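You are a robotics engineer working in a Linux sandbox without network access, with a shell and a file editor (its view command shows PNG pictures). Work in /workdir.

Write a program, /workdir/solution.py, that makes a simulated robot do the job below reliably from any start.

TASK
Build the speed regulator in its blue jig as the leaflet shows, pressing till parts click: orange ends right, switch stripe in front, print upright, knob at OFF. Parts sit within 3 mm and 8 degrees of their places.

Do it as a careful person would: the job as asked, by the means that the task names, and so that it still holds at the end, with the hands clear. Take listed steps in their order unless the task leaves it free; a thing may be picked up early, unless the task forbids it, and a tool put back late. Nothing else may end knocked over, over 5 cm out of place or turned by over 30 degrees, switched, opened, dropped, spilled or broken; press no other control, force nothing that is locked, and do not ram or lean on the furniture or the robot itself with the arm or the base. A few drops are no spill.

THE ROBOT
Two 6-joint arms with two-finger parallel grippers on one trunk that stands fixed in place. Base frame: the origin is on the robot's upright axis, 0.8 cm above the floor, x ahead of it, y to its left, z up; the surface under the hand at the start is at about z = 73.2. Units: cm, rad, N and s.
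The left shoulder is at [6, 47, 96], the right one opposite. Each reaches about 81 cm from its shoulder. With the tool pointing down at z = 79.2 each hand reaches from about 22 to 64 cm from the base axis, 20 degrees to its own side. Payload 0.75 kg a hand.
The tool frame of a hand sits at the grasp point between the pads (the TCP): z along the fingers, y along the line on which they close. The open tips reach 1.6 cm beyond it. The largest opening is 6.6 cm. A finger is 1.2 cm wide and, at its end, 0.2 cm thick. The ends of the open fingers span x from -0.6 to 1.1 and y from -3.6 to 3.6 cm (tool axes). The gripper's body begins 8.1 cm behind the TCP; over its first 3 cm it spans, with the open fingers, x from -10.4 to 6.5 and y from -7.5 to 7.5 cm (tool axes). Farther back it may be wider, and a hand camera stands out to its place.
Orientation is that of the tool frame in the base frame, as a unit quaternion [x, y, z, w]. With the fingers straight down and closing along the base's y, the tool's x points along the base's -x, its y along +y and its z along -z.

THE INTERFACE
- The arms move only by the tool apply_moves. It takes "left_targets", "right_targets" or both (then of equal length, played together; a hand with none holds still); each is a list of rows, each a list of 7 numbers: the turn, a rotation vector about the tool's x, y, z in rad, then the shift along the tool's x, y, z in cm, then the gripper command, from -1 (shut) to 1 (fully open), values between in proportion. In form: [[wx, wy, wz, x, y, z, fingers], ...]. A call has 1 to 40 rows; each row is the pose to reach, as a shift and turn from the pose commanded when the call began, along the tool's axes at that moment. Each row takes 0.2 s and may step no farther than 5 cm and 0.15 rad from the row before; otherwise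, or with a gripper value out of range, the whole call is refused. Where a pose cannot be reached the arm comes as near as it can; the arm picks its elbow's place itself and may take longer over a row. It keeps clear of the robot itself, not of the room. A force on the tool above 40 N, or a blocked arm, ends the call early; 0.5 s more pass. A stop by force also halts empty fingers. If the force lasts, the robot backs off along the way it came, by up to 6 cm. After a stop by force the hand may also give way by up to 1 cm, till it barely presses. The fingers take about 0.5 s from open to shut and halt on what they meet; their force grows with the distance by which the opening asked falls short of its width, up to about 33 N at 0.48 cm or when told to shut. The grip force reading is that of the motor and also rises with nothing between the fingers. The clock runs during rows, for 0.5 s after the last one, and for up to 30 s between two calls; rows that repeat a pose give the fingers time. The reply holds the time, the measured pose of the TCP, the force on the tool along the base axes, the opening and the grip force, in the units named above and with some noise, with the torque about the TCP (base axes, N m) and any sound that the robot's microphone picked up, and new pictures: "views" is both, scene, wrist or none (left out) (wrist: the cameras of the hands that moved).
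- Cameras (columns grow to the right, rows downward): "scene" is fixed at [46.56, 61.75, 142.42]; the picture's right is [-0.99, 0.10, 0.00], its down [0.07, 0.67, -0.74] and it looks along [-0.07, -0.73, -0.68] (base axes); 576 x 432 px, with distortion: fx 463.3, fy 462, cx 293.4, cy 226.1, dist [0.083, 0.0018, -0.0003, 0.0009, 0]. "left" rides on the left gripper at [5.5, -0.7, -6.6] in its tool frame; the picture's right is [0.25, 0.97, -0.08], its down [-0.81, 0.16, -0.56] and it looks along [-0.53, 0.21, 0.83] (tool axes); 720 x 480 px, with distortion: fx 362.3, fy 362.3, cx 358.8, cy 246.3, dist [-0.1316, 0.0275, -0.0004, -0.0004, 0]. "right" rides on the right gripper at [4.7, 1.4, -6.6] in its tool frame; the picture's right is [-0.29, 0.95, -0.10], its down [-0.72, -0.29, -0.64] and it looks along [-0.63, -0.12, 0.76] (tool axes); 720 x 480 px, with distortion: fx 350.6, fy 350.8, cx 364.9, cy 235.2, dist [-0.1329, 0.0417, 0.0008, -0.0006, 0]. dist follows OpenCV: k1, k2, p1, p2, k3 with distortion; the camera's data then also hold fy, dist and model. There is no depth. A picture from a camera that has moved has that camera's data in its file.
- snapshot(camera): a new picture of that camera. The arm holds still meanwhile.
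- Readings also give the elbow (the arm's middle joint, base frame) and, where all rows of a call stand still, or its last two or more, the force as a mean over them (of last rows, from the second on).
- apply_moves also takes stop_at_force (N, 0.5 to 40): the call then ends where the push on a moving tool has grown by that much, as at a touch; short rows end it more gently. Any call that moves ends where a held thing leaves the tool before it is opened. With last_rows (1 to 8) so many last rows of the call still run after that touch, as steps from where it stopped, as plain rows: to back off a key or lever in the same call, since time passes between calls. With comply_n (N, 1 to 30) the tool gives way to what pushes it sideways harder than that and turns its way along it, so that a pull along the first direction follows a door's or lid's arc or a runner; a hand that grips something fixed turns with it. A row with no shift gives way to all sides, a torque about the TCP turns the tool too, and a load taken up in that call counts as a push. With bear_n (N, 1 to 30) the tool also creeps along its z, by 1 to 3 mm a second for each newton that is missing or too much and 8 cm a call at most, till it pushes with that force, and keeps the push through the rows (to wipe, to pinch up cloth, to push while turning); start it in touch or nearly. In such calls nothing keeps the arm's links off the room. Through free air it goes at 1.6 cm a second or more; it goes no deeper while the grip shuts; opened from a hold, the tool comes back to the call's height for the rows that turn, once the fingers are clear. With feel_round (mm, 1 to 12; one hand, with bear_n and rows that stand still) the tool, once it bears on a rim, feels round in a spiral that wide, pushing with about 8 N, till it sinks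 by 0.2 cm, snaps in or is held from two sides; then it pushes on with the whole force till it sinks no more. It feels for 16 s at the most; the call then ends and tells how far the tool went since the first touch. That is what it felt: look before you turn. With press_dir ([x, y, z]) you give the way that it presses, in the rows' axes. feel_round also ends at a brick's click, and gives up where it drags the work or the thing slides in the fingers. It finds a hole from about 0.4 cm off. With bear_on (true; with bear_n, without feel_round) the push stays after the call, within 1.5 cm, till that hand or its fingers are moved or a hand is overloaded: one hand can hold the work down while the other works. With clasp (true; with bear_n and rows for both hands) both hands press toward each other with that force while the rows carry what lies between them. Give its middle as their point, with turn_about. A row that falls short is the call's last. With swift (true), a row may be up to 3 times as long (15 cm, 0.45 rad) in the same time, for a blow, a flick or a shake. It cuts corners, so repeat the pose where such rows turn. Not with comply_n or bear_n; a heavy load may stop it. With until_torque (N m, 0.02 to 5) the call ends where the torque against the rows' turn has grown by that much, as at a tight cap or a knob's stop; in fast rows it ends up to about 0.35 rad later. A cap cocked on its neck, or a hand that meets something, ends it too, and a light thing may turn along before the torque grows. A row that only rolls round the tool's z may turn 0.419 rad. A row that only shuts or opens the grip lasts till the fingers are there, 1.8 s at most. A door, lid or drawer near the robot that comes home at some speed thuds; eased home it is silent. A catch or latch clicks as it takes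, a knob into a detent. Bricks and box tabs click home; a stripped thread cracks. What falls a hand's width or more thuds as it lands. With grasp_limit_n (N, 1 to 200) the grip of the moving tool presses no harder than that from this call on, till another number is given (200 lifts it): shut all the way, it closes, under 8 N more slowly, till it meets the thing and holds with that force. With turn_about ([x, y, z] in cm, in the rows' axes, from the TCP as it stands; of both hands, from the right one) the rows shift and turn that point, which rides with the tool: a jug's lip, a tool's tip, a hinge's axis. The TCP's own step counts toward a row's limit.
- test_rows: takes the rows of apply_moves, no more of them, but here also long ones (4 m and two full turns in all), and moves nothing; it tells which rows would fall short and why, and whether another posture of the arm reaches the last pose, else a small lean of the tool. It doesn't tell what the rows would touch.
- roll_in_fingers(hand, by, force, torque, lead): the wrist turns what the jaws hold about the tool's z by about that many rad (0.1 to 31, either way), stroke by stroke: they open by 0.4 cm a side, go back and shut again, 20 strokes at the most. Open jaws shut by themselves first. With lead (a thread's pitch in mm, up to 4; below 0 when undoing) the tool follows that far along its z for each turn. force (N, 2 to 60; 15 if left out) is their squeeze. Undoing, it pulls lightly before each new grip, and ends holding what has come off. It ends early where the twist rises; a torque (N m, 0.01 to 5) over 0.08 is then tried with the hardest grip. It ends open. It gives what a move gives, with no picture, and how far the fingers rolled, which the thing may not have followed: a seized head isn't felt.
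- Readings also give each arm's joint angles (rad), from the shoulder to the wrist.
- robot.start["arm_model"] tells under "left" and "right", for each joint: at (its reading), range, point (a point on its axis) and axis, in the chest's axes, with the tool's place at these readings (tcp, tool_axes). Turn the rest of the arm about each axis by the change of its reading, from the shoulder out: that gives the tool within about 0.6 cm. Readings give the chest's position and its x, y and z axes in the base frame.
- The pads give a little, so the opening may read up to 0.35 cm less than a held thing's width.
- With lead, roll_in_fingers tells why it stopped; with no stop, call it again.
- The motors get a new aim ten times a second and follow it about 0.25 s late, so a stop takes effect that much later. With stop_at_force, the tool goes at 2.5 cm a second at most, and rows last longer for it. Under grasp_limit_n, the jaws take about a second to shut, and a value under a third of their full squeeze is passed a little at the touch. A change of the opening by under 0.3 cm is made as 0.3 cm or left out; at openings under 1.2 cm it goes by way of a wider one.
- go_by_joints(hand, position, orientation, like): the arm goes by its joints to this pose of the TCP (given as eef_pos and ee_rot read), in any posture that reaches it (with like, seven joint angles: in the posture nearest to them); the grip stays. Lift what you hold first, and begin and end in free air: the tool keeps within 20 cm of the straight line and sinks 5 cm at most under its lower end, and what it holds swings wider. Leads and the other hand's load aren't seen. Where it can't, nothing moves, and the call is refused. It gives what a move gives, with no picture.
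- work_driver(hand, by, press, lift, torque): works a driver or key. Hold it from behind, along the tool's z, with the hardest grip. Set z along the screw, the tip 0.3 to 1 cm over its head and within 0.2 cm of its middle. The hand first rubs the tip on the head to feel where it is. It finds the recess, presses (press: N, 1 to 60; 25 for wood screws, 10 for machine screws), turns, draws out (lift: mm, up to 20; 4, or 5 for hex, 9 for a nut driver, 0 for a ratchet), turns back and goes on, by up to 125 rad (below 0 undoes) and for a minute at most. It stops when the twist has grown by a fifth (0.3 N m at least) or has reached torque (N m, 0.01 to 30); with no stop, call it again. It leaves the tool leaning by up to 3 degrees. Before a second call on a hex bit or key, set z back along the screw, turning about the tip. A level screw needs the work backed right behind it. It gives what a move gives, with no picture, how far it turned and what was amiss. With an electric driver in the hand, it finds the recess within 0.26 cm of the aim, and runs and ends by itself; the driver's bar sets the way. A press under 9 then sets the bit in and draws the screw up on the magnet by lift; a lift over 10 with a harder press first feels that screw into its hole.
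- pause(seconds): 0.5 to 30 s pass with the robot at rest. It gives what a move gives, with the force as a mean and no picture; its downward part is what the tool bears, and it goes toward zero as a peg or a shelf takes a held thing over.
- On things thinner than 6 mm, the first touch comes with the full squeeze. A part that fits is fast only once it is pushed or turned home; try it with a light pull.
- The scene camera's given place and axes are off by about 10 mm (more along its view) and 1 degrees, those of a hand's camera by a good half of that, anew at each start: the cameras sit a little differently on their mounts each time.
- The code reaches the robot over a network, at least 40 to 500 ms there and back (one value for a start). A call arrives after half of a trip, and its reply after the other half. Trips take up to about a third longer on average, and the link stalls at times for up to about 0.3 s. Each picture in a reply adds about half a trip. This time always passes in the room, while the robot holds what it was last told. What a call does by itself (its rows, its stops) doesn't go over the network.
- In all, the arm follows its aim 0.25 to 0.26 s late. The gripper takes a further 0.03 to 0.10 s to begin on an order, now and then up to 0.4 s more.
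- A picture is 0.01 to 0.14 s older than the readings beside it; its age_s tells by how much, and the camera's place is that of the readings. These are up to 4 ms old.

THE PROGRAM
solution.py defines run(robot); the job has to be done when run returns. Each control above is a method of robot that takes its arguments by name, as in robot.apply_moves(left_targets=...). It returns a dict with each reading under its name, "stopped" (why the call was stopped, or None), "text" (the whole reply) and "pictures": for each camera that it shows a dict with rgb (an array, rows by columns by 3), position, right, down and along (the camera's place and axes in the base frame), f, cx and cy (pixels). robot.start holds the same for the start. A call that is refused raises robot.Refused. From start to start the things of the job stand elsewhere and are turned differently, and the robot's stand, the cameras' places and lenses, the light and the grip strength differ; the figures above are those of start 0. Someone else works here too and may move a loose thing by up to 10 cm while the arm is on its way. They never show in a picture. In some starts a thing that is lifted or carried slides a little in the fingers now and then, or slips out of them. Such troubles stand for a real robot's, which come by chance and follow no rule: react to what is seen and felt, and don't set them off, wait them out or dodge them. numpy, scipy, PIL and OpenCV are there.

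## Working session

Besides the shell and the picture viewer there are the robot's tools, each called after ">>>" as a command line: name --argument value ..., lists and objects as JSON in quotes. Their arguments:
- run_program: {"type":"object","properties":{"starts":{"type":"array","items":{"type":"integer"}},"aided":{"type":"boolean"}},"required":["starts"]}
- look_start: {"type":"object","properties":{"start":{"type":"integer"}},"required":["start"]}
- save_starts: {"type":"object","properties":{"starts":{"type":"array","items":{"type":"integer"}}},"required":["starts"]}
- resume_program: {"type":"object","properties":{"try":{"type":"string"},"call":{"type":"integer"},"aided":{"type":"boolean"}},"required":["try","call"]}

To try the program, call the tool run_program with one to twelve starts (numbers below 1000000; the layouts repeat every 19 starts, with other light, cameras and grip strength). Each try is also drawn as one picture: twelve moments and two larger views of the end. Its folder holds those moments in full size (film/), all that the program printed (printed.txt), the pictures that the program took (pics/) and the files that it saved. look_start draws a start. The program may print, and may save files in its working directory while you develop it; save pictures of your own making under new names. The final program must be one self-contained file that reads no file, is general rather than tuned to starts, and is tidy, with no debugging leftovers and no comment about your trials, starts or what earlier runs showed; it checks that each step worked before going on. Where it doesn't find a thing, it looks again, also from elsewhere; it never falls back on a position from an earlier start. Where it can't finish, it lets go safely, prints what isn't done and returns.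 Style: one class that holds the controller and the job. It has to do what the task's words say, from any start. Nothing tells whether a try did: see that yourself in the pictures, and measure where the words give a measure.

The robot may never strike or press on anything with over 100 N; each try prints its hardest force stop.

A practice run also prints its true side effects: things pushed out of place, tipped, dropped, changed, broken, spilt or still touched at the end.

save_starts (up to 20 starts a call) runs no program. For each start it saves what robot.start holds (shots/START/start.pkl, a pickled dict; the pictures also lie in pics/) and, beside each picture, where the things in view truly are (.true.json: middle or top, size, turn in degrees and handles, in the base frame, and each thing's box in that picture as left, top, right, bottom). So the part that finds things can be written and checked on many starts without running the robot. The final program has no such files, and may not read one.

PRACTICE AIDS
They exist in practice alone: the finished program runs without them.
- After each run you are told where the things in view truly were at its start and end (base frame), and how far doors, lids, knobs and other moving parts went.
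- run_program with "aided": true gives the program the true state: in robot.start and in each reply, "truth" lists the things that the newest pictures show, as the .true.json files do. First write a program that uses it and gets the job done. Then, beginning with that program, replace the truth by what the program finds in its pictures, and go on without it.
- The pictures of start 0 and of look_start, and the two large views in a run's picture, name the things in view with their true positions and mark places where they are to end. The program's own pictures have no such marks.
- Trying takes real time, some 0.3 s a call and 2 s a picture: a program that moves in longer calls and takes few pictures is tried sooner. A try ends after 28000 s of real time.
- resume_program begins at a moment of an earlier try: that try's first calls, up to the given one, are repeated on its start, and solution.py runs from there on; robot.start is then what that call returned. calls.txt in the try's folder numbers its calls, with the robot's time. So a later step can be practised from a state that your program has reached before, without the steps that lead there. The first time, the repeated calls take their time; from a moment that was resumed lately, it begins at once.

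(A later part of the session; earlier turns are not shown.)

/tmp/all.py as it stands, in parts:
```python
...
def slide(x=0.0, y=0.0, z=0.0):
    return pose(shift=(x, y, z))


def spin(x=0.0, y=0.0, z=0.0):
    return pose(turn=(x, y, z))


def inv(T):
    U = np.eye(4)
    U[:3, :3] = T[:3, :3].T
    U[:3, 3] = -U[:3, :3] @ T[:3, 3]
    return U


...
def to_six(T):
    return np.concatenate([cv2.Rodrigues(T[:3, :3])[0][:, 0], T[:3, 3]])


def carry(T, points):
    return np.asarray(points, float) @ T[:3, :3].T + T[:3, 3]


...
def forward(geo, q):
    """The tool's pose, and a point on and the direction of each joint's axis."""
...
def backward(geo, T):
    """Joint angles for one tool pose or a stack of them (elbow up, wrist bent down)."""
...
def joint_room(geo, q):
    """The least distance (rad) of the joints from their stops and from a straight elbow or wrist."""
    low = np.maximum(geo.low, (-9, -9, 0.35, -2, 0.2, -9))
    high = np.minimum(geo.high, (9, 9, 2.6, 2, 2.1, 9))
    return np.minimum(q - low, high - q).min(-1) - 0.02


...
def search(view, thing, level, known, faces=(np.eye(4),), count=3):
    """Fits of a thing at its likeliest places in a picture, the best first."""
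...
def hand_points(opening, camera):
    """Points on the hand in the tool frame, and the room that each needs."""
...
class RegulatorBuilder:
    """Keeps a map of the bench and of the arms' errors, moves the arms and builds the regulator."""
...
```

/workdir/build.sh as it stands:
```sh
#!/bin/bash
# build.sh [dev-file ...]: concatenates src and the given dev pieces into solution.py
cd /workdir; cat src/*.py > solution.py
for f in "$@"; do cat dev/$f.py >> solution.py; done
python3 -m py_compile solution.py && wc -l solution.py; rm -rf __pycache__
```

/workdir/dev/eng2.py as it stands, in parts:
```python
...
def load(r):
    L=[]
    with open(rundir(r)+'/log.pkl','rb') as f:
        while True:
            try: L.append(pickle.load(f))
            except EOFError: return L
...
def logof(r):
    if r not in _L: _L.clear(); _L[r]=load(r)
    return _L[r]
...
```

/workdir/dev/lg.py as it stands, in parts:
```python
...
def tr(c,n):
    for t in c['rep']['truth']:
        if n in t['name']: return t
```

View /tmp/m.png

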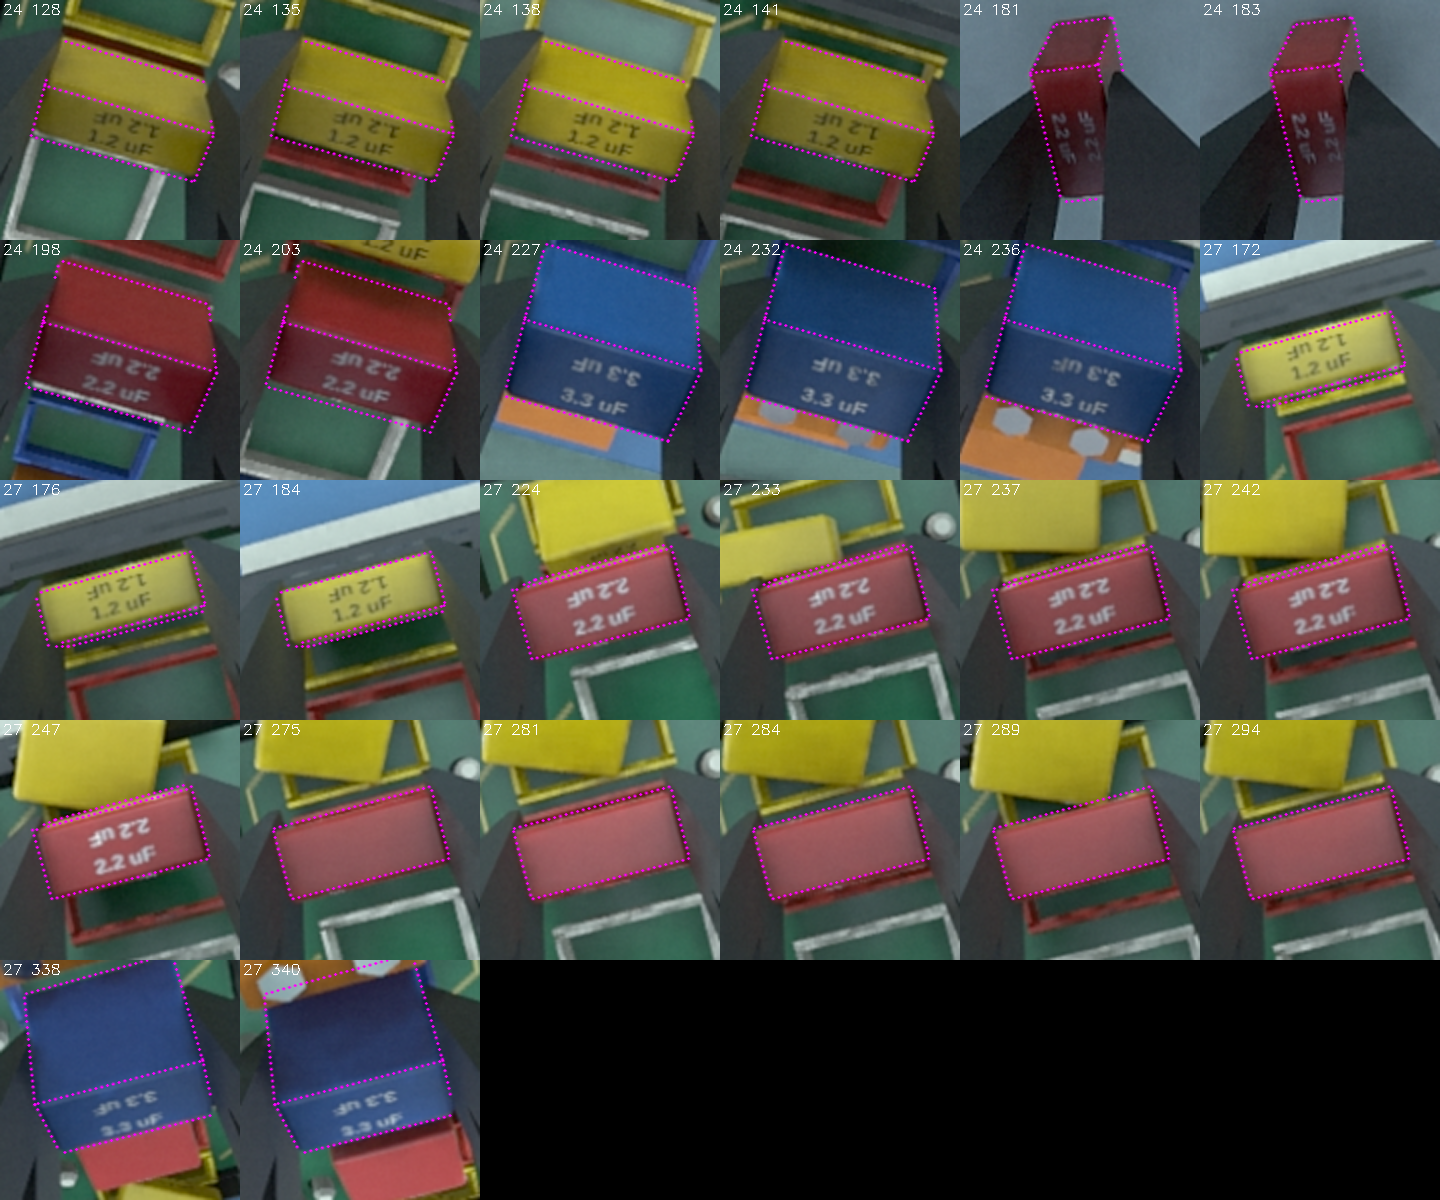

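```bash
cd /workdir && grep -v '\.track\|\.find' runs/018_start27/trace.txt | cut -c1-170 | head -120; grep -l test_rows runs/*/calls.txt | head -3
```

```text
22   marks knob 0.65 turned
22   marks switch 0.77 turned
22 survey level 74.61 jig [-.0 -.0 -98.0][54.45 -4.38 74.61] leaflet [71.01 -21.38 -1.47]
22 PLAN backplate [-.0 .0 -104.2][65.36 15.25 1.23] left cost 8.3 w 0.6 lean 20 stop [.0 .0 -60.0][32.91 7.50 74.61]
25   track backpl True 0.83 0.72 0.99 [.2 -.0 -.1][.02 -.01 .00]
27   track backpl True 0.81 0.79 0.75 [.2 .1 -.0][.03 .01 -.03]
30   descend x3 [-.06 .01 -.04]
31     nudge tipz 2.09 F [-2 1 1] w 1.99
32     grip tipz 2.09 F [-4 2 2] w 0.53
35   load True 0.77 [.0 -.4 .2][-.00 .02 .03] -> [.0 -.3 .2][.00 .02 .03]
36   descend x1 [.06 .04 .76]
37   load True 0.77 [.0 -.1 .0][-.00 .00 .01] -> [.0 -.1 .0][.00 .00 .01]
38     nudge z 1.17 F [0 -1 2] w 0.53
40     grip z 1.15 F [-1 1 1] w 2.02
41 PLAN backplate [-.5 -.0 -59.9][32.96 7.54 1.17] right cost 3.2 w 5.6 lean 24 seat
44   track jig None 0.55 0.82 0.03 [.1 -.0 .1][.01 -.11 -.07]
44   track backpl True 0.71 0.90 1.00 [.3 .4 3.3][-.05 .09 -1.14]
44 PLAN backplate [.0 .0 -56.7][33.01 7.61 .00] right cost 3.4 w 5.6 lean 24 seat
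46   track backpl True 0.71 0.90 1.00 [-.0 -.0 .0][.02 .01 .01]
48   track backpl True 0.74 0.90 1.00 [.2 .2 .0][.02 .01 .03]
51   descend x3 [-.07 -.01 .06]
52     nudge tipz 0.29 F [-4 -6 1] w 6.6
53     grip tipz 0.28 F [-0 -2 2] w 5.5
56   load True 0.67 [.4 .0 .2][-.00 -.00 .05] -> [.3 .0 .2][.00 -.00 .01]
64   descend x8 [-.01 .03 .02]
65   load True 0.67 [.0 -.1 .0][-.00 .00 .03] -> [.0 -.1 .0][-.00 -.00 .01]
66     nudge [.2 .2 .1][-.04 .05 .02] F [2 1 2] w 5.5
71   press False 12/-.02 19/-.04 20/-.03 27/-.03 31/-.04 [.2 .1 -.1][-.00 .06 -.02] [0 1 31]
73     grip [.2 .1 -.1][-.03 .03 -.05] F [-4 -3 1] w 6.5
76   track backpl True 0.61 0.89 1.00 [.3 .3 -.0][-.03 -.03 .01]
76  CHECK backplate None False [.5 .5 -.2][-.03 .04 -.00]
76 PUSH backplate right lean 20
78   track backpl True 0.66 0.88 0.97 [-.4 -.5 -.0][.01 -.01 .02]
79     grip tip[-.29 .11 3.04] F [-7 -5 0] w 0.0
81   descend x2 [.03 .04 .24]
82     nudge tip[-.34 .31 .94] F [1 1 1] w 0.0
88    !! stopped in row 3 (right hand): the force on the tool passed its limit at 46 N (the readings are from after the stop); the commanded pose is now the measured one 
88   press False 8/-.08 14/-.09 20/-.09 24/-.09 29/-.09 2/-.07 tip[-.32 .30 .87] [-1 -2 0]
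92   track backpl True 0.64 0.87 0.99 [-.1 -.4 .1][.05 -.02 -.04]
92  CHECK backplate None False [.2 .1 -.1][-.01 .03 .01]
92 PLAN board [-.0 -.0 -120.4][47.63 19.86 .00] left cost 4.7 w 2.2 lean 4 stop [.0 .0 -60.0][31.94 5.00 74.54]
95   track board True 0.77 0.60 0.87 [.4 .1 .1][.02 .02 .01]
97   track board True 0.77 0.67 0.78 [.3 .0 .1][.03 .00 .02]
102   descend x5 [-.14 -.02 .07]
103     nudge tipz 0.44 F [-1 -0 2] w 3.64
104     grip tipz 0.41 F [-2 3 3] w 2.08
107   load True 0.72 [.5 .1 -.8][-.04 .06 .04] -> [.3 .2 -.7][-.03 .06 .02]
108   descend x1 [-.09 .16 -.16]
109   load True 0.72 [.1 -.1 -.0][-.00 -.00 .02] -> [.1 -.1 -.0][-.00 .00 .00]
110     nudge z 0.04 F [-2 5 3] w 2.08
112     grip z 0.07 F [-0 0 0] w 3.58
113 PLAN board [.6 .4 -59.8][31.81 5.24 .04] right cost 2.3 w 2.2 lean 13 seat
116   track board True 0.86 0.71 0.64 [-.3 -.8 -.1][.15 -.06 -.02]
118   track board True 0.85 0.74 0.69 [-.2 .0 -.0][-.02 -.01 -.02]
121   descend x3 [.00 -.02 .08]
122     nudge tipz 0.42 F [-1 -2 2] w 3.6
123     grip tipz 0.42 F [-0 0 1] w 2.08
126   load True 0.74 [-.4 .2 -1.5][-.02 .09 .07] -> [-.2 .2 -1.3][-.02 .09 .03]
128   descend x2 [.03 -.02 -.12]
129   load True 0.78 [-.3 -.1 -.1][-.00 -.00 .04] -> [-.2 -.0 -.1][-.00 -.00 .01]
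130     nudge [-.3 .2 -.1][-.08 .12 .47] F [-0 -1 3] w 2.08
138    !! stopped in row 3 (right hand): the force on the tool passed its limit at 41 N (the readings are from after the stop); the commanded pose is now the measured one
138   press False 16/-.44 18/-.44 22/-.43 23/-.43 28/-.43 25/-.44 27/-.44 8/-.48 [-.5 .0 -.5][-.05 .05 -.02] [-4 -3 6]
140     grip [-.5 .2 -.5][-.05 .03 -.01] F [-5 -4 -1] w 3.08
143   track board True 0.74 0.56 0.70 [.3 -.2 .3][-.01 -.01 .01]
143  CHECK board None False [-.2 -.1 -.2][-.06 .02 -.01]
143 PUSH board right lean 20
145   track board True 0.75 0.55 1.00 [-.1 .2 .0][-.00 -.01 .02]
146     grip tip[-.34 .05 3.71] F [-3 -4 1] w 0.0
148   descend x2 [.05 -.00 .02]
149     nudge tip[-.38 .24 .38] F [-1 -1 2] w 0.0
155    !! stopped in row 3 (right hand): the force on the tool passed its limit at 42 N (the readings are from after the stop); the commanded pose is now the measured one
155   press False 9/-.02 18/-.04 22/-.04 34/-.04 37/-.03 2/.01 tip[-.38 .25 .38] [-2 -2 1]
159   track board True 0.70 0.54 1.00 [-.4 -.0 .6][-.00 -.02 .01]
159  CHECK board None False [-.4 .0 -.0][-.06 .01 .01]
159 PLAN yellow capacitor [-.0 -.0 39.2][37.55 -3.55 .00] right cost 5.5 w 2.0 lean 36 seat
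162   track jig None 0.42 0.72 0.01 [.1 .1 -.2][-.03 -.02 -.02]
162   track yellow True 0.89 0.86 1.00 [-.0 -.2 .1][.06 .01 -.09]
164   track jig None 0.43 0.71 0.02 [.1 .1 -.0][-.01 -.06 -.08]
164   track yellow True 0.80 0.86 1.00 [-.1 -.5 .1][-.02 .02 -.05]
166   descend x2 [-.03 -.07 -.16]
167     nudge tipz 0.83 F [-2 -3 2] w 3.4
168     grip tipz 0.84 F [-2 -2 2] w 1.88
172   load True 0.78 [-.1 3.7 -.1][-.01 -.01 -.22] -> [.0 1.0 -.0][-.02 -.01 -.01]
175   descend x3 [.02 .06 -.07]
176   load True 0.81 [-.2 13.8 .1][-.30 -.05 .12] -> [-.2 13.6 .1][-.27 -.03 .01]
183   descend x7 [-.03 .05 -.10]
184   load True 0.67 [-.1 -5.1 -.2][.11 -.00 -.10] -> [-.0 -.3 -.0][-.01 -.01 -.01]
184   track board True 0.71 -0.25 0.37 [.0 .2 -.0][-.00 -.13 -.01]
185     nudge [-.1 -.7 -.4][.16 -.29 .52] F [-8 -7 7] w 1.88
191   press False 13/-.02 18/-.03 22/-.03 22/-.04 27/-.15 33/-.43 [-1.8 .4 .2][-.03 -.34 .10] [3 4 33]
193     grip [-2.0 .6 .3][-.07 -.36 .01] F [-1 -0 -0] w 2.88
196   track yellow True 0.51 0.64 0.94 [.4 -.4 -2.2][-.08 -.03 -.01]
196  CHECK yellow capacitor None False [-1.3 -.2 -.8][-.14 -.34 .04]
196 PUSH yellow capacitor right lean 30
198   track yellow True 0.54 0.55 1.00 [-.4 1.8 -.5][.28 .01 -.33]
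199     grip tip[-.25 -.03 3.42] F [-3 -3 1] w 0.0
200   descend x1 [.01 .05 .05]
201     nudge tip[-.37 .20 1.73] F [2 0 2] w 0.0
209    !! stopped in row 2 (right hand): the force on the tool passed its limit at 40 N (the readings are from after the stop); the commanded pose is now the measured one
209   press False 7/-.78 11/-.90 16/-.97 21/-1.06 29/-1.08 32/-1.08 37/-1.08 2/-.89 tip[-.74 -.86 .84] [-1 -2 0]
213   track board True 0.64 0.45 0.94 [-.1 .0 1.2][.20 -.02 .01]
213   track yellow None 0.08 0.50 0.95 [-.0 -.4 .8][-.13 .02 .04]
213  CHECK yellow capacitor None False [-1.8 1.6 -.6][.06 -.34 -.29]
213 PLAN red capacitor [.0 -.0 83.7][53.34 -30.63 -.00] right cost 4.0 w 2.0 lean 28 seat
215   track red ca True 0.69 0.85 1.00 [.0 -.2 -.1][.01 -.02 -.06]
217   track red ca True 0.81 0.84 1.00 [.0 .8 -.1][-.09 -.03 -.10]
219   descend x2 [-.01 -.02 -.07]
220     nudge tipz 0.87 F [-5 0 2] w 3.4
221     grip tipz 0.88 F [-3 0 2] w 1.88
224   load True 0.57 [.2 -.7 .5][-.02 -.00 -.06] -> [.0 -.1 .1][-.02 -.00 -.00]
232   descend x8 [.14 .08 .40]
233   load True 0.66 [.3 11.2 .4][-.30 -.00 -.17] -> [.2 11.1 .3][-.31 -.00 -.10]
236   descend x3 [-.04 .05 -.04]
237   load True 0.52 [-.4 5.7 -.2][-.15 -.02 -.03] -> [-.0 2.1 -.1][-.12 -.01 -.03]
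241   descend x4 [-.03 -.05 -.10]
242   load True 0.72 [.4 9.3 -.3][-.22 -.01 .14] -> [.2 9.1 -.2][-.20 -.00 .08]
242   track backpl None 0.49 0.35 0.10 [-.0 .0 -.1][-.01 -.04 .02]
246   descend x4 [.02 -.02 -.06]
247   load True 0.48 [.0 16.9 .3][-.36 -.01 .06] -> [-.0 16.4 .2][-.35 -.01 .05]
```

```bash
cd /workdir && cat > dev/x_base.py <<'E'
def run(robot):
    b=RegulatorBuilder(robot); import time
    for arm in b.arms[:1]:
        origin=inv(forward(arm.geo,arm.q)[0])
        first=True
        for y in (-10,0,10,20,30,45):
          for lean in (0,20,35):
            for roll in (0,90,180):
                s=''
                for x in (24,27,30,33,36,39):
                    h=np.arctan2(y-47,x-6)
                    T=slide(x,y,74+1.6)@spin(z=h)@spin(y=np.pi-np.radians(lean))@spin(z=np.radians(roll*.98))
                    r=robot.test_rows(left_targets=[[*map(float,to_six(origin@U)),1.0] for U in (slide(z=10)@T,T)])
                    if first or (x==24 and lean==35 and roll==0 and y in(0,20)): print({k:v for k,v in r.items() if k!='pictures'}); first=False
                    open('tr.txt','a').write('%d %d %d %d %s\n'%(y,lean,roll,x,r['text'].replace('\n',' | ')))
E
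./build.sh x_base
```

```text
1576 solution.py
```

>>> run_program --starts '[0]' --aided true

```text
start 0: the program ran to its end; ended at 39 s after 324 calls; force stops 0; side effects: none; picture: runs/019_start0/film.png
truly, at the start (base frame, cm): regulator backplate middle [60.2, 21.3, 75.2], turned 80.0 degrees; circuit board middle [56.5, -15.7, 74.1], turned -116.0 degrees; yellow capacitor middle [34.0, -6.1, 74.0], turned -88.0 degrees; red capacitor middle [38.5, -13.0, 74.1], turned 60.0 degrees; blue capacitor middle [46.4, -32.3, 74.2], turned -65.0 degrees; rotary switch middle [37.7, -20.7, 75.2], turned -95.0 degrees; regulator cover middle [40.8, 21.1, 74.4], turned 73.0 degrees; regulator knob middle [48.1, -10.0, 74.1], turned -79.0 degrees; regulator leaflet middle [78.6, -6.3, 86.5], turned -104.0 degrees
truly, at the end (base frame, cm): regulator backplate middle [60.2, 21.3, 75.2], turned 80.0 degrees; circuit board middle [56.5, -15.7, 74.1], turned -116.0 degrees; yellow capacitor middle [34.0, -6.1, 74.0], turned -88.0 degrees; red capacitor middle [38.5, -13.0, 74.1], turned 60.0 degrees; blue capacitor middle [46.4, -32.3, 74.2], turned -65.0 degrees; rotary switch middle [37.7, -20.7, 75.2], turned -95.0 degrees; regulator cover middle [40.8, 21.1, 74.4], turned 73.0 degrees; regulator knob middle [48.1, -10.0, 74.1], turned -79.0 degrees; regulator leaflet middle [78.6, -6.3, 86.5], turned -104.0 degrees
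0.0, 'tilt': 0, 'foot_top_z': [73.2, 74.9]}, {'name': 'blue capacitor', 'centre': [46.4, -32.3, 74.2], 'size': [1.1, 2.0, 1.9], 'yaw': -65.0, 'tilt': 0, 'foot_top_z': [73.2, 75.1]}, {'name': 'rotary switch', 'centre': [37.7, -20.7, 75.2], 'size': [2.0, 2.0, 4.0], 'yaw': -95.0, 'tilt': 0, 'foot_top_z': [73.2, 77.2]}, {'name': 'regulator cover', 'centre': [40.8, 21.1, 74.4], 'size': [10.4, 5.6, 2.4], 'yaw': 73.0, 'tilt': 0, 'foot_top_z': [73.2, 75.6]}, {'name': 'regulator knob', 'centre': [48.1, -10.0, 74.1], 'size': [2.8, 2.8, 1.7], 'yaw': -79.0, 'tilt': 0, 'foot_top_z': [73.2, 74.9]}, {'name': 'regulator leaflet', 'centre': [78.6, -6.3, 86.5], 'size': [42.0, 19.3, 26.5], 'yaw': -104.0, 'tilt': 0, 'foot_top_z': [73.2, 99.8]}]}
{'stopped': None, 'text': "left hand would fall short: row 2 (row 2: the arm would meet the robot's body; short by 5.9 cm and 0.0 rad; no clear posture reaches the last pose from here; it does with the tool turned by [-0.227, 0.349, -0.314] rad about the base axes)", 'left hand would fall short': "row 2 (row 2: the arm would meet the robot's body; short by 5.9 cm and 0.0 rad; no clear posture reaches the last pose from here; it does with the tool turned by [-0.227, 0.349, -0.314] rad about the base axes)", 'truth': [{'name': 'regulator backplate', 'centre': [60.2, 21.3, 75.2], 'size': [10.4, 5.6, 1.6], 'yaw': 80.0, 'tilt': 0, 'foot_top_z': [74.4, 76.0]}, {'name': 'circuit board', 'centre': [56.5, -15.7, 74.1], 'size': [8.9, 4.3, 1.8], 'yaw': -116.0, 'tilt': 0, 'foot_top_z': [73.2, 75.0]}, {'name': 'yellow capacitor', 'centre': [34.0, -6.1, 74.0], 'size': [0.7, 2.0, 1.5], 'yaw': -88.0, 'tilt': 0, 'foot_top_z': [73.2, 74.7]}, {'name': 'red capacitor', 'centre': [38.5, -13.0, 74.1], 'size': [0.9, 2.0, 1.7], 'yaw': 60.0, 'tilt': 0, 'foot_top_z': [73.2,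 74.9]}, {'name': 'blue capacitor', 'centre': [46.4, -32.3, 74.2], 'size': [1.1, 2.0, 1.9], 'yaw': -65.0, 'tilt': 0, 'foot_top_z': [73.2, 75.1]}, {'name': 'rotary switch', 'centre': [37.7, -20.7, 75.2], 'size': [2.0, 2.0, 4.0], 'yaw': -95.0, 'tilt': 0, 'foot_top_z': [73.2, 77.2]}, {'name': 'regulator cover', 'centre': [40.8, 21.1, 74.4], 'size': [10.4, 5.6, 2.4], 'yaw': 73.0, 'tilt': 0, 'foot_top_z': [73.2, 75.6]}, {'name': 'regulator knob', 'centre': [48.1, -10.0, 74.1], 'size': [2.8, 2.8, 1.7], 'yaw': -79.0, 'tilt': 0, 'foot_top_z': [73.2, 74.9]}, {'name': 'regulator leaflet', 'centre': [78.6, -6.3, 86.5], 'size': [42.0, 19.3, 26.5], 'yaw': -104.0, 'tilt': 0, 'foot_top_z': [73.2, 99.8]}]}
```

```bash
cd /workdir && python3 - <<'E'
import re,collections
T=collections.defaultdict(list); kinds=collections.Counter()
for l in open('runs/019_start0/tr.txt'):
    y,lean,roll,x,t=l.split(' ',4)
    m=re.search(r"row 2: ([^;]*); short by ([\d.]+)",t)
    kinds[m.group(1) if m else t[:60]]+=1
    T[(int(y),int(lean),int(roll))].append((('B' if 'body' in m.group(1) else 'o')+m.group(2)) if m else '-')
print(kinds)
for y in (-10,0,10,20,30,45):
    for lean in (0,20,35):
        print(y,lean,' || '.join(' '.join('%5s'%s for s in T[y,lean,r]) for r in (0,90,180)))
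E
```

```text
Counter({'every row is in reach\n': 164, 'left hand would fall short: row 1, 2 (row 1: joint 6 at its ': 73, "the arm would meet the robot's body": 37, 'left hand would fall short: row 1, 2 (row 1: the arm is stre': 12, "the arm can't take that pose from this posture": 12, 'left hand would fall short: row 1, 2 (row 1: the arm would m': 8, 'joint 6 at its end (1 is at the shoulder)': 7, 'left hand would fall short: row 1 (row 1: joint 6 at its end': 3, 'left hand would fall short: row 1, 2 (row 1: joint 2 at its ': 2, 'left hand would fall short: row 1 (row 1: the arm would meet': 2, "left hand would fall short: row 1 (row 1: the arm can't take": 2, 'left hand would fall short: row 1, 2 (row 1: joint 2, 6 at i': 1, "left hand would fall short: row 1, 2 (row 1: the arm can't t": 1})
-10 0  B2.2     -     -     -     -     - ||     -     -     -     -     -     - ||     -     -     -     -     -     -
-10 20  B4.1     -     -     -     -     - ||     -     -     -     -     -     - ||     -     -     -     -     -     -
-10 35  B5.1     -     -     -     -     - ||     -     -     -     -     -     - ||     -     -     -     -     -     -
0 0  B2.5     -     -     -     -     - ||     -     -     -     -     -     - ||     -     -     -     -     -     -
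0 20  B4.3     -     -     -     -     - ||     -     -     -     -     -     - ||     -     -     -     -     -     -
0 35  B5.4  B0.4     -     -     -     - ||  B3.6     -     -     -     -     - ||     -     -     -     -     -     -
10 0  B2.8     -     -     -     -     - ||     -     -     -     -     -     - ||     -     -     -     -     -     -
10 20  B4.6     -     -     -     -     - ||  B1.1     -     -     -     -     - ||     -     -     -     -     -     -
10 35  B5.7  B1.2     -     -     -     - ||  B4.8  B0.4     -     -     -     - ||  B5.5  B4.5     -     -     -     -
20 0  B2.5     -     -     -     -     - ||     -     -     -     -     -     - ||     -     -     -     -     -     -
20 20  B4.8     -     -     -     -     - ||  B3.3     -     -     -     -     - ||     -     -     -     -     -     -
20 35  B5.9  B1.8     -     -     -     - ||  B6.5  B0.7     -     -     -     - ||  B6.7  B6.6  o4.5  o4.5  o2.4     -
30 0     -     -     -     -     -     - ||     -     -     -     -     -     - ||     -     -     -     -     -     -
30 20  B4.7     -     -     -     -     - ||  B5.4     -     -     -     -     - ||     -     -     -     -     -     -
30 35  B5.9  B1.6     -  o9.6     -     - ||  B7.5  B5.0  o9.7     -     -     - ||     -  B9.9  o7.8  o7.8  o6.6  o4.8
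45 0     -     -     -     -     -     - ||  B4.8     -     -     -     -     - ||     -     -     -     -     -     -
45 20  B9.4     -  o3.8  o2.8  o1.7     - ||     -  B5.0  o3.2  o2.6  o1.4     - ||     -     -     -     -     -     -
45 35     -  B5.3     -     -     -     - ||     -     -     -     -  o9.7     - ||     -     -     - o10.1  o9.8  o9.6
```

```bash
cd /workdir/dev && cat cmdd.py; python3 cmdd.py 018_start27 left 33 42; python3 - <<'E'
from eng2 import *
L=logof('018_start27')
for n in (34,36,38):
    r=L[n][2]; print(n,r['left_eef_pos'],Rotation.from_quat(r['left_ee_rot']).as_matrix().T,r['left_joint angles']); print(r['text'][:100])
L=logof('018_start24')
for n in (184,260):
    r=L[n][2]; print(n,r['right_eef_pos'],Rotation.from_quat(r['right_ee_rot']).as_matrix().T,r['right_joint angles'])
E
```

```text
"""true commanded pose (by integrating rows) vs joints"""
from eng2 import *
def series(r,hand):
    L=logof(r); st=L[0][2]; geo=arm_geometry(st,hand)
    C=forward(geo,read_joints(geo,st,hand))[0]
    for n,(name,kw,rep) in enumerate(L):
        if name=='apply_moves' and hand+'_targets' in kw:
            rows=kw[hand+'_targets']; path=[C@to_pose(np.array(x)) for x in rows]; C=path[-1]; q=read_joints(geo,rep,hand)
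            if rep['stopped']: C=forward(geo,q)[0]
            yield n,geo,path,C,q,rep
if __name__=='__main__':
    r,hand=sys.argv[1:3]; R=list(map(int,sys.argv[3:]))
    for n,geo,path,C,q,rep in series(r,hand):
        if any(a<=n<=b for a,b in zip(R[::2],R[1::2])):
            print(n,len(path),'t%.1f'%rep['time_s'],'q',q.round(2),'aim-q',((backward(geo,C)-q)*1e3).round().astype(int),'d',(C[:3,3]-forward(geo,q)[0][:3,3]).round(2),'F',np.round(rep[hand+'_force']).astype(int),[l for l in rep['text'].split('\n') if not l.startswith(('left','right','chest','time','stops so'))])
33 4 t81.4 q [ 0.45  1.09  0.69 -0.07  0.99 -2.83] aim-q [  3 -39 -12 -19   4   6] d [ 0.78 -0.22  3.07] F [ 2  0 -4] []
34 23 t86.7 q [ 1.15  0.57  1.76 -0.46  0.88 -1.06] aim-q [ 1 15  9 -1 -6 -2] d [-0.27  0.4  -0.83] F [0 0 2] []
36 8 t89.0 q [ 1.15  0.58  1.77 -0.44  0.85 -1.08] aim-q [  6  35   6 -13 -16  15] d [-0.36  0.39 -1.59] F [ 0 -1  1] []
38 7 t90.8 q [ 1.15  0.58  1.77 -0.44  0.85 -1.08] aim-q [  6  66   6 -25 -44  33] d [-0.38  0.41 -2.9 ] F [ 0 -1  2] []
39 4 t92.2 q [ 1.15  0.58  1.77 -0.45  0.85 -1.08] aim-q [  4  49   5 -16 -45  28] d [-0.27  0.08 -2.21] F [0 0 0] []
40 4 t94.1 q [ 1.15  0.58  1.77 -0.45  0.85 -1.07] aim-q [  4  49   5 -16 -45  26] d [-0.27  0.08 -2.21] F [-1  1  1] []
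41 4 t95.6 q [ 1.15  0.55  1.76 -0.44  0.9  -1.1 ] aim-q [  5  16   7 -17 -45  30] d [-0.06 -0.49 -0.83] F [ 0  0 -3] []
42 34 t103.5 q [ 0.21 -0.36  2.19  0.02  1.28  0.29] aim-q [ 14  10  35 -19 -61  26] d [ 0.22 -0.03 -1.26] F [ 1 -1 -3] []
34 [29.65, 10.5, 78.74] [[ 0.76   0.555  0.337]
 [ 0.57  -0.819  0.064]
 [ 0.312  0.143 -0.939]] [1.154, 0.571, 0.0, 1.756, -0.464, 0.876, -1.059]
time_s: 86.7
left_eef_pos: [29.65, 10.5, 78.74]
left_ee_rot: [0.938, 0.3, 0.173, -0.021]
left_force:
36 [29.4, 10.62, 77.99] [[ 0.774  0.547  0.319]
 [ 0.561 -0.826  0.056]
 [ 0.295  0.136 -0.946]] [1.148, 0.579, 0.0, 1.766, -0.445, 0.852, -1.08]
time_s: 89.0
left_eef_pos: [29.4, 10.62, 77.99]
left_ee_rot: [0.941, 0.294, 0.163, -0.021]
left_forc
38 [29.4, 10.62, 77.99] [[ 0.774  0.547  0.319]
 [ 0.561 -0.826  0.056]
 [ 0.295  0.136 -0.946]] [1.148, 0.579, 0.0, 1.766, -0.445, 0.852, -1.08]
time_s: 90.8
left_eef_pos: [29.4, 10.62, 77.99]
left_ee_rot: [0.941, 0.294, 0.163, -0.021]
left_forc
184 [28.45, -2.52, 75.95] [[-0.875 -0.465  0.135]
 [-0.472  0.881 -0.028]
 [-0.105 -0.088 -0.991]] [1.082, 0.859, 0.0, 1.251, 0.056, 1.161, 0.565]
260 [28.43, -0.2, 75.78] [[-0.875 -0.478  0.079]
 [-0.482  0.876 -0.025]
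 [-0.057 -0.06  -0.997]] [1.115, 0.897, 0.0, 1.173, 0.026, 1.152, 0.6]
```

```bash
cd /workdir && cat > dev/x_base.py <<'E'
def run(robot):
    b=RegulatorBuilder(robot); import pickle; rng=np.random.default_rng(0); out=[]
    while len(out)<500:
        arm=b.arms[len(out)%2]
        origin=inv(forward(arm.geo,arm.q)[0])
        x,y=rng.uniform(24,36),rng.uniform(-45,45)
        T=slide(x,y,75.6)@spin(z=rng.uniform(0,6.3))@spin(y=np.pi-rng.uniform(-.8,.8))
        q=backward(arm.geo,np.array([slide(z=z)@T for z in (12,9,6,3,0)]))
        if joint_room(arm.geo,q).min()<0 or np.abs(np.diff(q,axis=0)).max()>.6: continue
        path=[*np.linspace(arm.q,q[0],8)[1:],*q[1:]]
        r=robot.test_rows(**{arm.name+'_targets':[[*map(float,to_six(origin@forward(arm.geo,p)[0])),1.0] for p in path]})
        out.append((arm.name,T,r['text']))
    pickle.dump(out,open('tr.pkl','wb'))
E
./build.sh x_base
```

```text
1574 solution.py
```

>>> run_program --starts '[0]' --aided true

```text
start 0: the program ran to its end; ended at 61 s after 500 calls; force stops 0; side effects: none; picture: runs/020_start0/film.png
truly, at the start (base frame, cm): regulator backplate middle [60.2, 21.3, 75.2], turned 80.0 degrees; circuit board middle [56.5, -15.7, 74.1], turned -116.0 degrees; yellow capacitor middle [34.0, -6.1, 74.0], turned -88.0 degrees; red capacitor middle [38.5, -13.0, 74.1], turned 60.0 degrees; blue capacitor middle [46.4, -32.3, 74.2], turned -65.0 degrees; rotary switch middle [37.7, -20.7, 75.2], turned -95.0 degrees; regulator cover middle [40.8, 21.1, 74.4], turned 73.0 degrees; regulator knob middle [48.1, -10.0, 74.1], turned -79.0 degrees; regulator leaflet middle [78.6, -6.3, 86.5], turned -104.0 degrees
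truly, at the end (base frame, cm): regulator backplate middle [60.2, 21.3, 75.2], turned 80.0 degrees; circuit board middle [56.5, -15.7, 74.1], turned -116.0 degrees; yellow capacitor middle [34.0, -6.1, 74.0], turned -88.0 degrees; red capacitor middle [38.5, -13.0, 74.1], turned 60.0 degrees; blue capacitor middle [46.4, -32.3, 74.2], turned -65.0 degrees; rotary switch middle [37.7, -20.7, 75.2], turned -95.0 degrees; regulator cover middle [40.8, 21.1, 74.4], turned 73.0 degrees; regulator knob middle [48.1, -10.0, 74.1], turned -79.0 degrees; regulator leaflet middle [78.6, -6.3, 86.5], turned -104.0 degrees
```

```bash
cd /workdir/dev && export OMP_NUM_THREADS=1 OPENBLAS_NUM_THREADS=1 && python3 - <<'E'
from eng2 import *
import re
D=pickle.load(open('/workdir/runs/020_start0/tr.pkl','rb'))
cam={'left':np.array([5.5,-.7,-6.6]),'right':np.array([4.7,1.4,-6.6])}
ok=[];P=[]
for h,T,t in D:
    if 'every row' in t: ok.append(1)
    elif "robot's body" in t: ok.append(0)
    else: print(t[:150]); continue
    p,room=hand_points(6.6,cam[h]); P.append(carry(T,p))
ok=np.array(ok,bool); P=np.array(P); print(len(ok),(~ok).sum())
res=[]
for X in np.arange(16,28,.5):
  for Z in np.arange(74,92,.5):
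    for Y in (40,70):
      d=(np.maximum(np.maximum(P[...,0]-X,P[...,2]-Z),abs(P[...,1])-Y)-room).min(1)
      res.append((((d>0)&~ok).sum()*3+((d<0)&ok).sum(),((d>0)&~ok).sum(),((d<0)&ok).sum(),X,Z,Y))
for r in sorted(res)[:8]: print(r)
print(sorted((r for r in res if r[1]==0))[:3])
_,_,_,X,Z,Y=sorted(res)[0]
d=(np.maximum(np.maximum(P[...,0]-X,P[...,2]-Z),abs(P[...,1])-Y)-room).min(1)
DD=[x for x in D if 'every row' in x[2] or "robot's body" in x[2]]
for k in np.flatnonzero((d>0)&~ok): h,T,t=DD[k]; print(h,T[:3,3],T[:3,0],T[:3,2],d[k].round(1),re.findall(r'short by [\d.]+',t),t[22:45])
E
```

```text
right hand would fall short: row 6, 7, 8, 9, 10, 11 (row 6: joint 6 at its end (1 is at the shoulder); short by 0.4 cm and 0.838 rad; another posture 
left hand would fall short: row 7, 8, 9, 10, 11 (row 7: joint 6 at its end (1 is at the shoulder); short by 0.5 cm and 0.785 rad; another posture of t
right hand would fall short: row 5, 6, 7, 8, 9, 10, 11 (row 5: the arm would meet the other arm; short by 2.8 cm and 0.14 rad; another posture of the 
left hand would fall short: row 7, 8, 9, 10, 11 (row 7: joint 6 at its end (1 is at the shoulder); short by 0.5 cm and 1.187 rad; another posture of t
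right hand would fall short: row 6, 7, 8, 9, 10 (row 6: the arm would meet the other arm; short by 2.3 cm and 0.035 rad; another posture of the arm re
right hand would fall short: row 7, 8, 9, 10, 11 (row 7: joint 6 at its end (1 is at the shoulder); short by 0.5 cm and 1.03 rad; another posture of t
right hand would fall short: row 5, 6, 7, 8, 9, 10, 11 (row 5: the arm would meet the other arm; short by 2.2 cm and 0.035 rad; another posture of the
left hand would fall short: row 7, 8, 9, 10, 11 (row 7: joint 6 at its end (1 is at the shoulder); short by 0.4 cm and 0.593 rad; another posture of t
right hand would fall short: row 5, 6, 7, 8, 9, 10, 11 (row 5: the arm would meet the other arm; short by 2.6 cm and 0.332 rad; another posture of the
right hand would fall short: row 7, 8, 9, 10, 11 (row 7: joint 6 at its end (1 is at the shoulder); short by 0.4 cm and 0.768 rad; another posture of 
right hand would fall short: row 6, 7, 8, 9 (row 6: the arm would meet the other arm; short by 0.6 cm and 0.017 rad; another posture of the arm reache
left hand would fall short: row 6, 7, 8, 9, 10, 11 (row 6: joint 6 at its end (1 is at the shoulder); short by 1.0 cm and 1.065 rad; no clear posture 
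left hand would fall short: row 7, 8, 9, 10, 11 (row 7: joint 6 at its end (1 is at the shoulder); short by 0.8 cm and 1.344 rad; no clear posture rea
right hand would fall short: row 7, 8, 9, 10, 11 (row 7: joint 6 at its end (1 is at the shoulder); short by 0.4 cm and 0.628 rad; another posture of 
right hand would fall short: row 7, 8, 9, 10, 11 (row 7: joint 6 at its end (1 is at the shoulder); short by 0.3 cm and 0.489 rad; another posture of 
left hand would fall short: row 7, 8, 9, 10, 11 (row 7: joint 6 at its end (1 is at the shoulder); short by 0.6 cm and 0.855 rad; another posture of t
right hand would fall short: row 6, 7, 8 (row 6: the arm would meet the other arm; short by 0.3 cm and 0.035 rad; another posture of the arm reaches t
right hand would fall short: row 7, 8, 9, 10, 11 (row 7: joint 6 at its end (1 is at the shoulder); short by 0.5 cm and 0.942 rad; another posture of 
left hand would fall short: row 7, 8, 9, 10, 11 (row 7: joint 6 at its end (1 is at the shoulder); short by 0.2 cm and 0.297 rad; another posture of t
left hand would fall short: row 6, 7, 8, 9, 10, 11 (row 6: joint 6 at its end (1 is at the shoulder); short by 0.5 cm and 0.96 rad; another posture of
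right hand would fall short: row 6, 7, 8, 9, 10, 11 (row 6: joint 6 at its end (1 is at the shoulder); short by 1.0 cm and 1.047 rad; no clear posture
right hand would fall short: row 5, 6, 7, 8, 9, 10 (row 5: the arm would meet the other arm; short by 0.5 cm and 0.017 rad; another posture of the arm
left hand would fall short: row 7, 8, 9, 10, 11 (row 7: joint 6 at its end (1 is at the shoulder); short by 0.2 cm and 0.367 rad; another posture of t
right hand would fall short: row 7, 8, 9, 10, 11 (row 7: joint 6 at its end (1 is at the shoulder); short by 0.3 cm and 0.506 rad; another posture of 
left hand would fall short: row 7, 8, 9, 10, 11 (row 7: joint 6 at its end (1 is at the shoulder); short by 0.2 cm and 0.454 rad; another posture of t
right hand would fall short: row 7, 8, 9, 10, 11 (row 7: joint 2 at its end (1 is at the shoulder); short by 4.5 cm and 4.922 rad; no clear posture re
right hand would fall short: row 5, 6, 7, 8, 9, 10, 11 (row 5: the arm would meet the other arm; short by 2.4 cm and 0.087 rad; another posture of the
right hand would fall short: row 7, 8, 9, 10, 11 (row 7: joint 6 at its end (1 is at the shoulder); short by 0.8 cm and 0.908 rad; no clear posture re
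right hand would fall short: row 7, 8, 9, 10, 11 (row 7: joint 6 at its end (1 is at the shoulder); short by 0.2 cm and 0.384 rad; another posture of 
left hand would fall short: row 7, 8, 9, 10, 11 (row 7: joint 6 at its end (1 is at the shoulder); short by 0.8 cm and 1.047 rad; no clear posture rea
left hand would fall short: row 7, 8, 9, 10, 11 (row 7: joint 6 at its end (1 is at the shoulder); short by 0.6 cm and 0.873 rad; another posture of t
left hand would fall short: row 7, 8, 9, 10, 11 (row 7: joint 6 at its end (1 is at the shoulder); short by 0.3 cm and 0.401 rad; another posture of t
right hand would fall short: row 7, 8, 9, 10, 11 (row 7: joint 6 at its end (1 is at the shoulder); short by 0.4 cm and 0.803 rad; another posture of 
left hand would fall short: row 7, 8, 9, 10, 11 (row 7: joint 6 at its end (1 is at the shoulder); short by 0.2 cm and 0.279 rad; another posture of t
right hand would fall short: row 5, 6, 7, 8, 9, 10, 11 (row 5: the arm would meet the other arm; short by 4.8 cm and 0.524 rad; no clear posture reach
left hand would fall short: row 7, 8, 9, 10, 11 (row 7: joint 6 at its end (1 is at the shoulder); short by 0.2 cm and 0.297 rad; another posture of t
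right hand would fall short: row 6, 7, 8, 9, 10, 11 (row 6: joint 6 at its end (1 is at the shoulder); short by 0.6 cm and 0.768 rad; no clear posture
left hand would fall short: row 7, 8, 9, 10, 11 (row 7: joint 6 at its end (1 is at the shoulder); short by 0.6 cm and 0.942 rad; no clear posture rea
right hand would fall short: row 7, 8, 9, 10, 11 (row 7: joint 6 at its end (1 is at the shoulder); short by 0.5 cm and 0.646 rad; another posture of 
left hand would fall short: row 7, 8, 9, 10, 11 (row 7: joint 6 at its end (1 is at the shoulder); short by 0.6 cm and 0.995 rad; another posture of t
right hand would fall short: row 6, 7, 8, 9, 10, 11 (row 6: joint 6 at its end (1 is at the shoulder); short by 0.6 cm and 1.117 rad; another posture 
left hand would fall short: row 7, 8, 9, 10, 11 (row 7: joint 6 at its end (1 is at the shoulder); short by 0.6 cm and 0.768 rad; no clear posture rea
left hand would fall short: row 7, 8, 9, 10, 11 (row 7: joint 6 at its end (1 is at the shoulder); short by 0.8 cm and 1.065 rad; another posture of t
right hand would fall short: row 5, 6, 7, 8, 9 (row 5: the arm would meet the other arm; short by 1.1 cm and 0.052 rad; another posture of the arm rea
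left hand would fall short: row 6, 7, 8, 9, 10, 11 (row 6: joint 6 at its end (1 is at the shoulder); short by 0.4 cm and 0.89 rad; another posture of
left hand would fall short: row 7, 8, 9, 10, 11 (row 7: joint 6 at its end (1 is at the shoulder); short by 0.7 cm and 1.03 rad; another posture of th
left hand would fall short: row 7, 8, 9, 10, 11 (row 7: joint 6 at its end (1 is at the shoulder); short by 0.2 cm and 0.297 rad; another posture of t
left hand would fall short: row 7, 8, 9, 10, 11 (row 7: the arm is stretched; short by 3.4 cm and 5.009 rad; no clear posture reaches the last pose fr
left hand would fall short: row 7, 8, 9, 10, 11 (row 7: joint 6 at its end (1 is at the shoulder); short by 0.6 cm and 0.873 rad; no clear posture rea
right hand would fall short: row 7, 10, 11 (row 7: the arm would meet the other arm; short by 3.1 cm and 4.102 rad; no clear posture reaches the last 
left hand would fall short: row 6, 7, 8, 9, 10, 11 (row 6: joint 6 at its end (1 is at the shoulder); short by 0.8 cm and 0.96 rad; no clear posture r
left hand would fall short: row 7, 8, 9, 10, 11 (row 7: joint 6 at its end (1 is at the shoulder); short by 0.3 cm and 0.733 rad; another posture of t
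left hand would fall short: row 6, 7, 8, 9, 10, 11 (row 6: joint 6 at its end (1 is at the shoulder); short by 0.8 cm and 0.89 rad; no clear posture r
right hand would fall short: row 5, 6, 7, 8, 9, 10, 11 (row 5: the arm would meet the other arm; short by 0.4 cm and 0.07 rad; another posture of the 
right hand would fall short: row 7, 8, 9, 10, 11 (row 7: joint 6 at its end (1 is at the shoulder); short by 0.6 cm and 0.942 rad; another posture of 
left hand would fall short: row 7, 8, 9, 10, 11 (row 7: joint 6 at its end (1 is at the shoulder); short by 0.3 cm and 0.524 rad; another posture of t
left hand would fall short: row 7, 8, 9, 10, 11 (row 7: joint 6 at its end (1 is at the shoulder); short by 0.5 cm and 0.75 rad; another posture of th
right hand would fall short: row 6, 7, 8, 9, 10, 11 (row 6: joint 6 at its end (1 is at the shoulder); short by 0.9 cm and 1.082 rad; no clear posture
left hand would fall short: row 6, 7, 8, 9, 10, 11 (row 6: joint 6 at its end (1 is at the shoulder); short by 0.6 cm and 1.065 rad; another posture o
left hand would fall short: row 7, 8, 9, 10, 11 (row 7: the arm is stretched; short by 4.0 cm and 4.276 rad; no clear posture reaches the last pose fr
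right hand would fall short: row 6, 7, 8, 9, 10, 11 (row 6: joint 6 at its end (1 is at the shoulder); short by 0.3 cm and 0.855 rad; another posture 
right hand would fall short: row 7, 8 (row 7: the arm would meet the other arm; short by 3.6 cm and 0.349 rad; another posture of the arm reaches the 
left hand would fall short: row 7, 11 (row 7: the arm is stretched; short by 4.2 cm and 5.323 rad; no clear posture reaches the last pose from here)
right hand would fall short: row 5, 6, 7, 8, 9, 10, 11 (row 5: the arm would meet the other arm; short by 2.2 cm and 0.262 rad; another posture of the
left hand would fall short: row 6, 7, 8, 9, 10, 11 (row 6: joint 6 at its end (1 is at the shoulder); short by 0.5 cm and 0.873 rad; another posture o
right hand would fall short: row 7, 9, 10, 11 (row 7: the arm is stretched; short by 3.6 cm and 3.997 rad; no clear posture reaches the last pose from
right hand would fall short: row 7, 8, 9, 10, 11 (row 7: joint 6 at its end (1 is at the shoulder); short by 0.1 cm and 0.314 rad; another posture of 
right hand would fall short: row 7, 8, 9, 10, 11 (row 7: joint 6 at its end (1 is at the shoulder); short by 0.2 cm and 0.401 rad; another posture of 
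right hand would fall short: row 7, 10, 11 (row 7: the arm is stretched; short by 3.9 cm and 5.096 rad; no clear posture reaches the last pose from he
right hand would fall short: row 7 (row 7: the arm would meet the other arm; short by 1.0 cm and 0.052 rad; another posture of the arm reaches the las
right hand would fall short: row 7, 8, 9, 10, 11 (row 7: joint 6 at its end (1 is at the shoulder); short by 0.2 cm and 0.349 rad; another posture of 
right hand would fall short: row 6, 7, 8, 9, 10, 11 (row 6: joint 6 at its end (1 is at the shoulder); short by 0.6 cm and 0.803 rad; another posture 
left hand would fall short: row 7, 8, 9, 10, 11 (row 7: joint 6 at its end (1 is at the shoulder); short by 0.5 cm and 0.768 rad; another posture of t
left hand would fall short: row 7, 8, 9, 10, 11 (row 7: joint 6 at its end (1 is at the shoulder); short by 0.5 cm and 0.942 rad; another posture of t
426 31
(np.int64(19), np.int64(2), np.int64(13), np.float64(16.5), np.float64(80.0), 40)
(np.int64(19), np.int64(2), np.int64(13), np.float64(16.5), np.float64(80.0), 70)
(np.int64(20), np.int64(0), np.int64(20), np.float64(17.0), np.float64(80.0), 40)
(np.int64(20), np.int64(0), np.int64(20), np.float64(17.0), np.float64(80.0), 70)
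(np.int64(21), np.int64(4), np.int64(9), np.float64(17.0), np.float64(78.0), 40)
(np.int64(21), np.int64(4), np.int64(9), np.float64(17.0), np.float64(78.0), 70)
(np.int64(22), np.int64(1), np.int64(19), np.float64(16.0), np.float64(81.0), 40)
(np.int64(22), np.int64(1), np.int64(19), np.float64(16.0), np.float64(81.0), 70)
[(np.int64(20), np.int64(0), np.int64(20), np.float64(17.0), np.float64(80.0), 40), (np.int64(20), np.int64(0), np.int64(20), np.float64(17.0), np.float64(80.0), 70), (np.int64(25), np.int64(0), np.int64(25), np.float64(16.5), np.float64(81.0), 40)]
left [25.002 14.218 75.6  ] [0.192 0.96  0.203] [ 0.04   0.199 -0.979] 0.2 ['short by 0.4'] hort: row 11 (row 11: t
right [25.071  3.714 75.6  ] [-0.551 -0.762 -0.339] [ 0.198  0.274 -0.941] 0.3 ['short by 1.0'] short: row 11 (row 11: 
```

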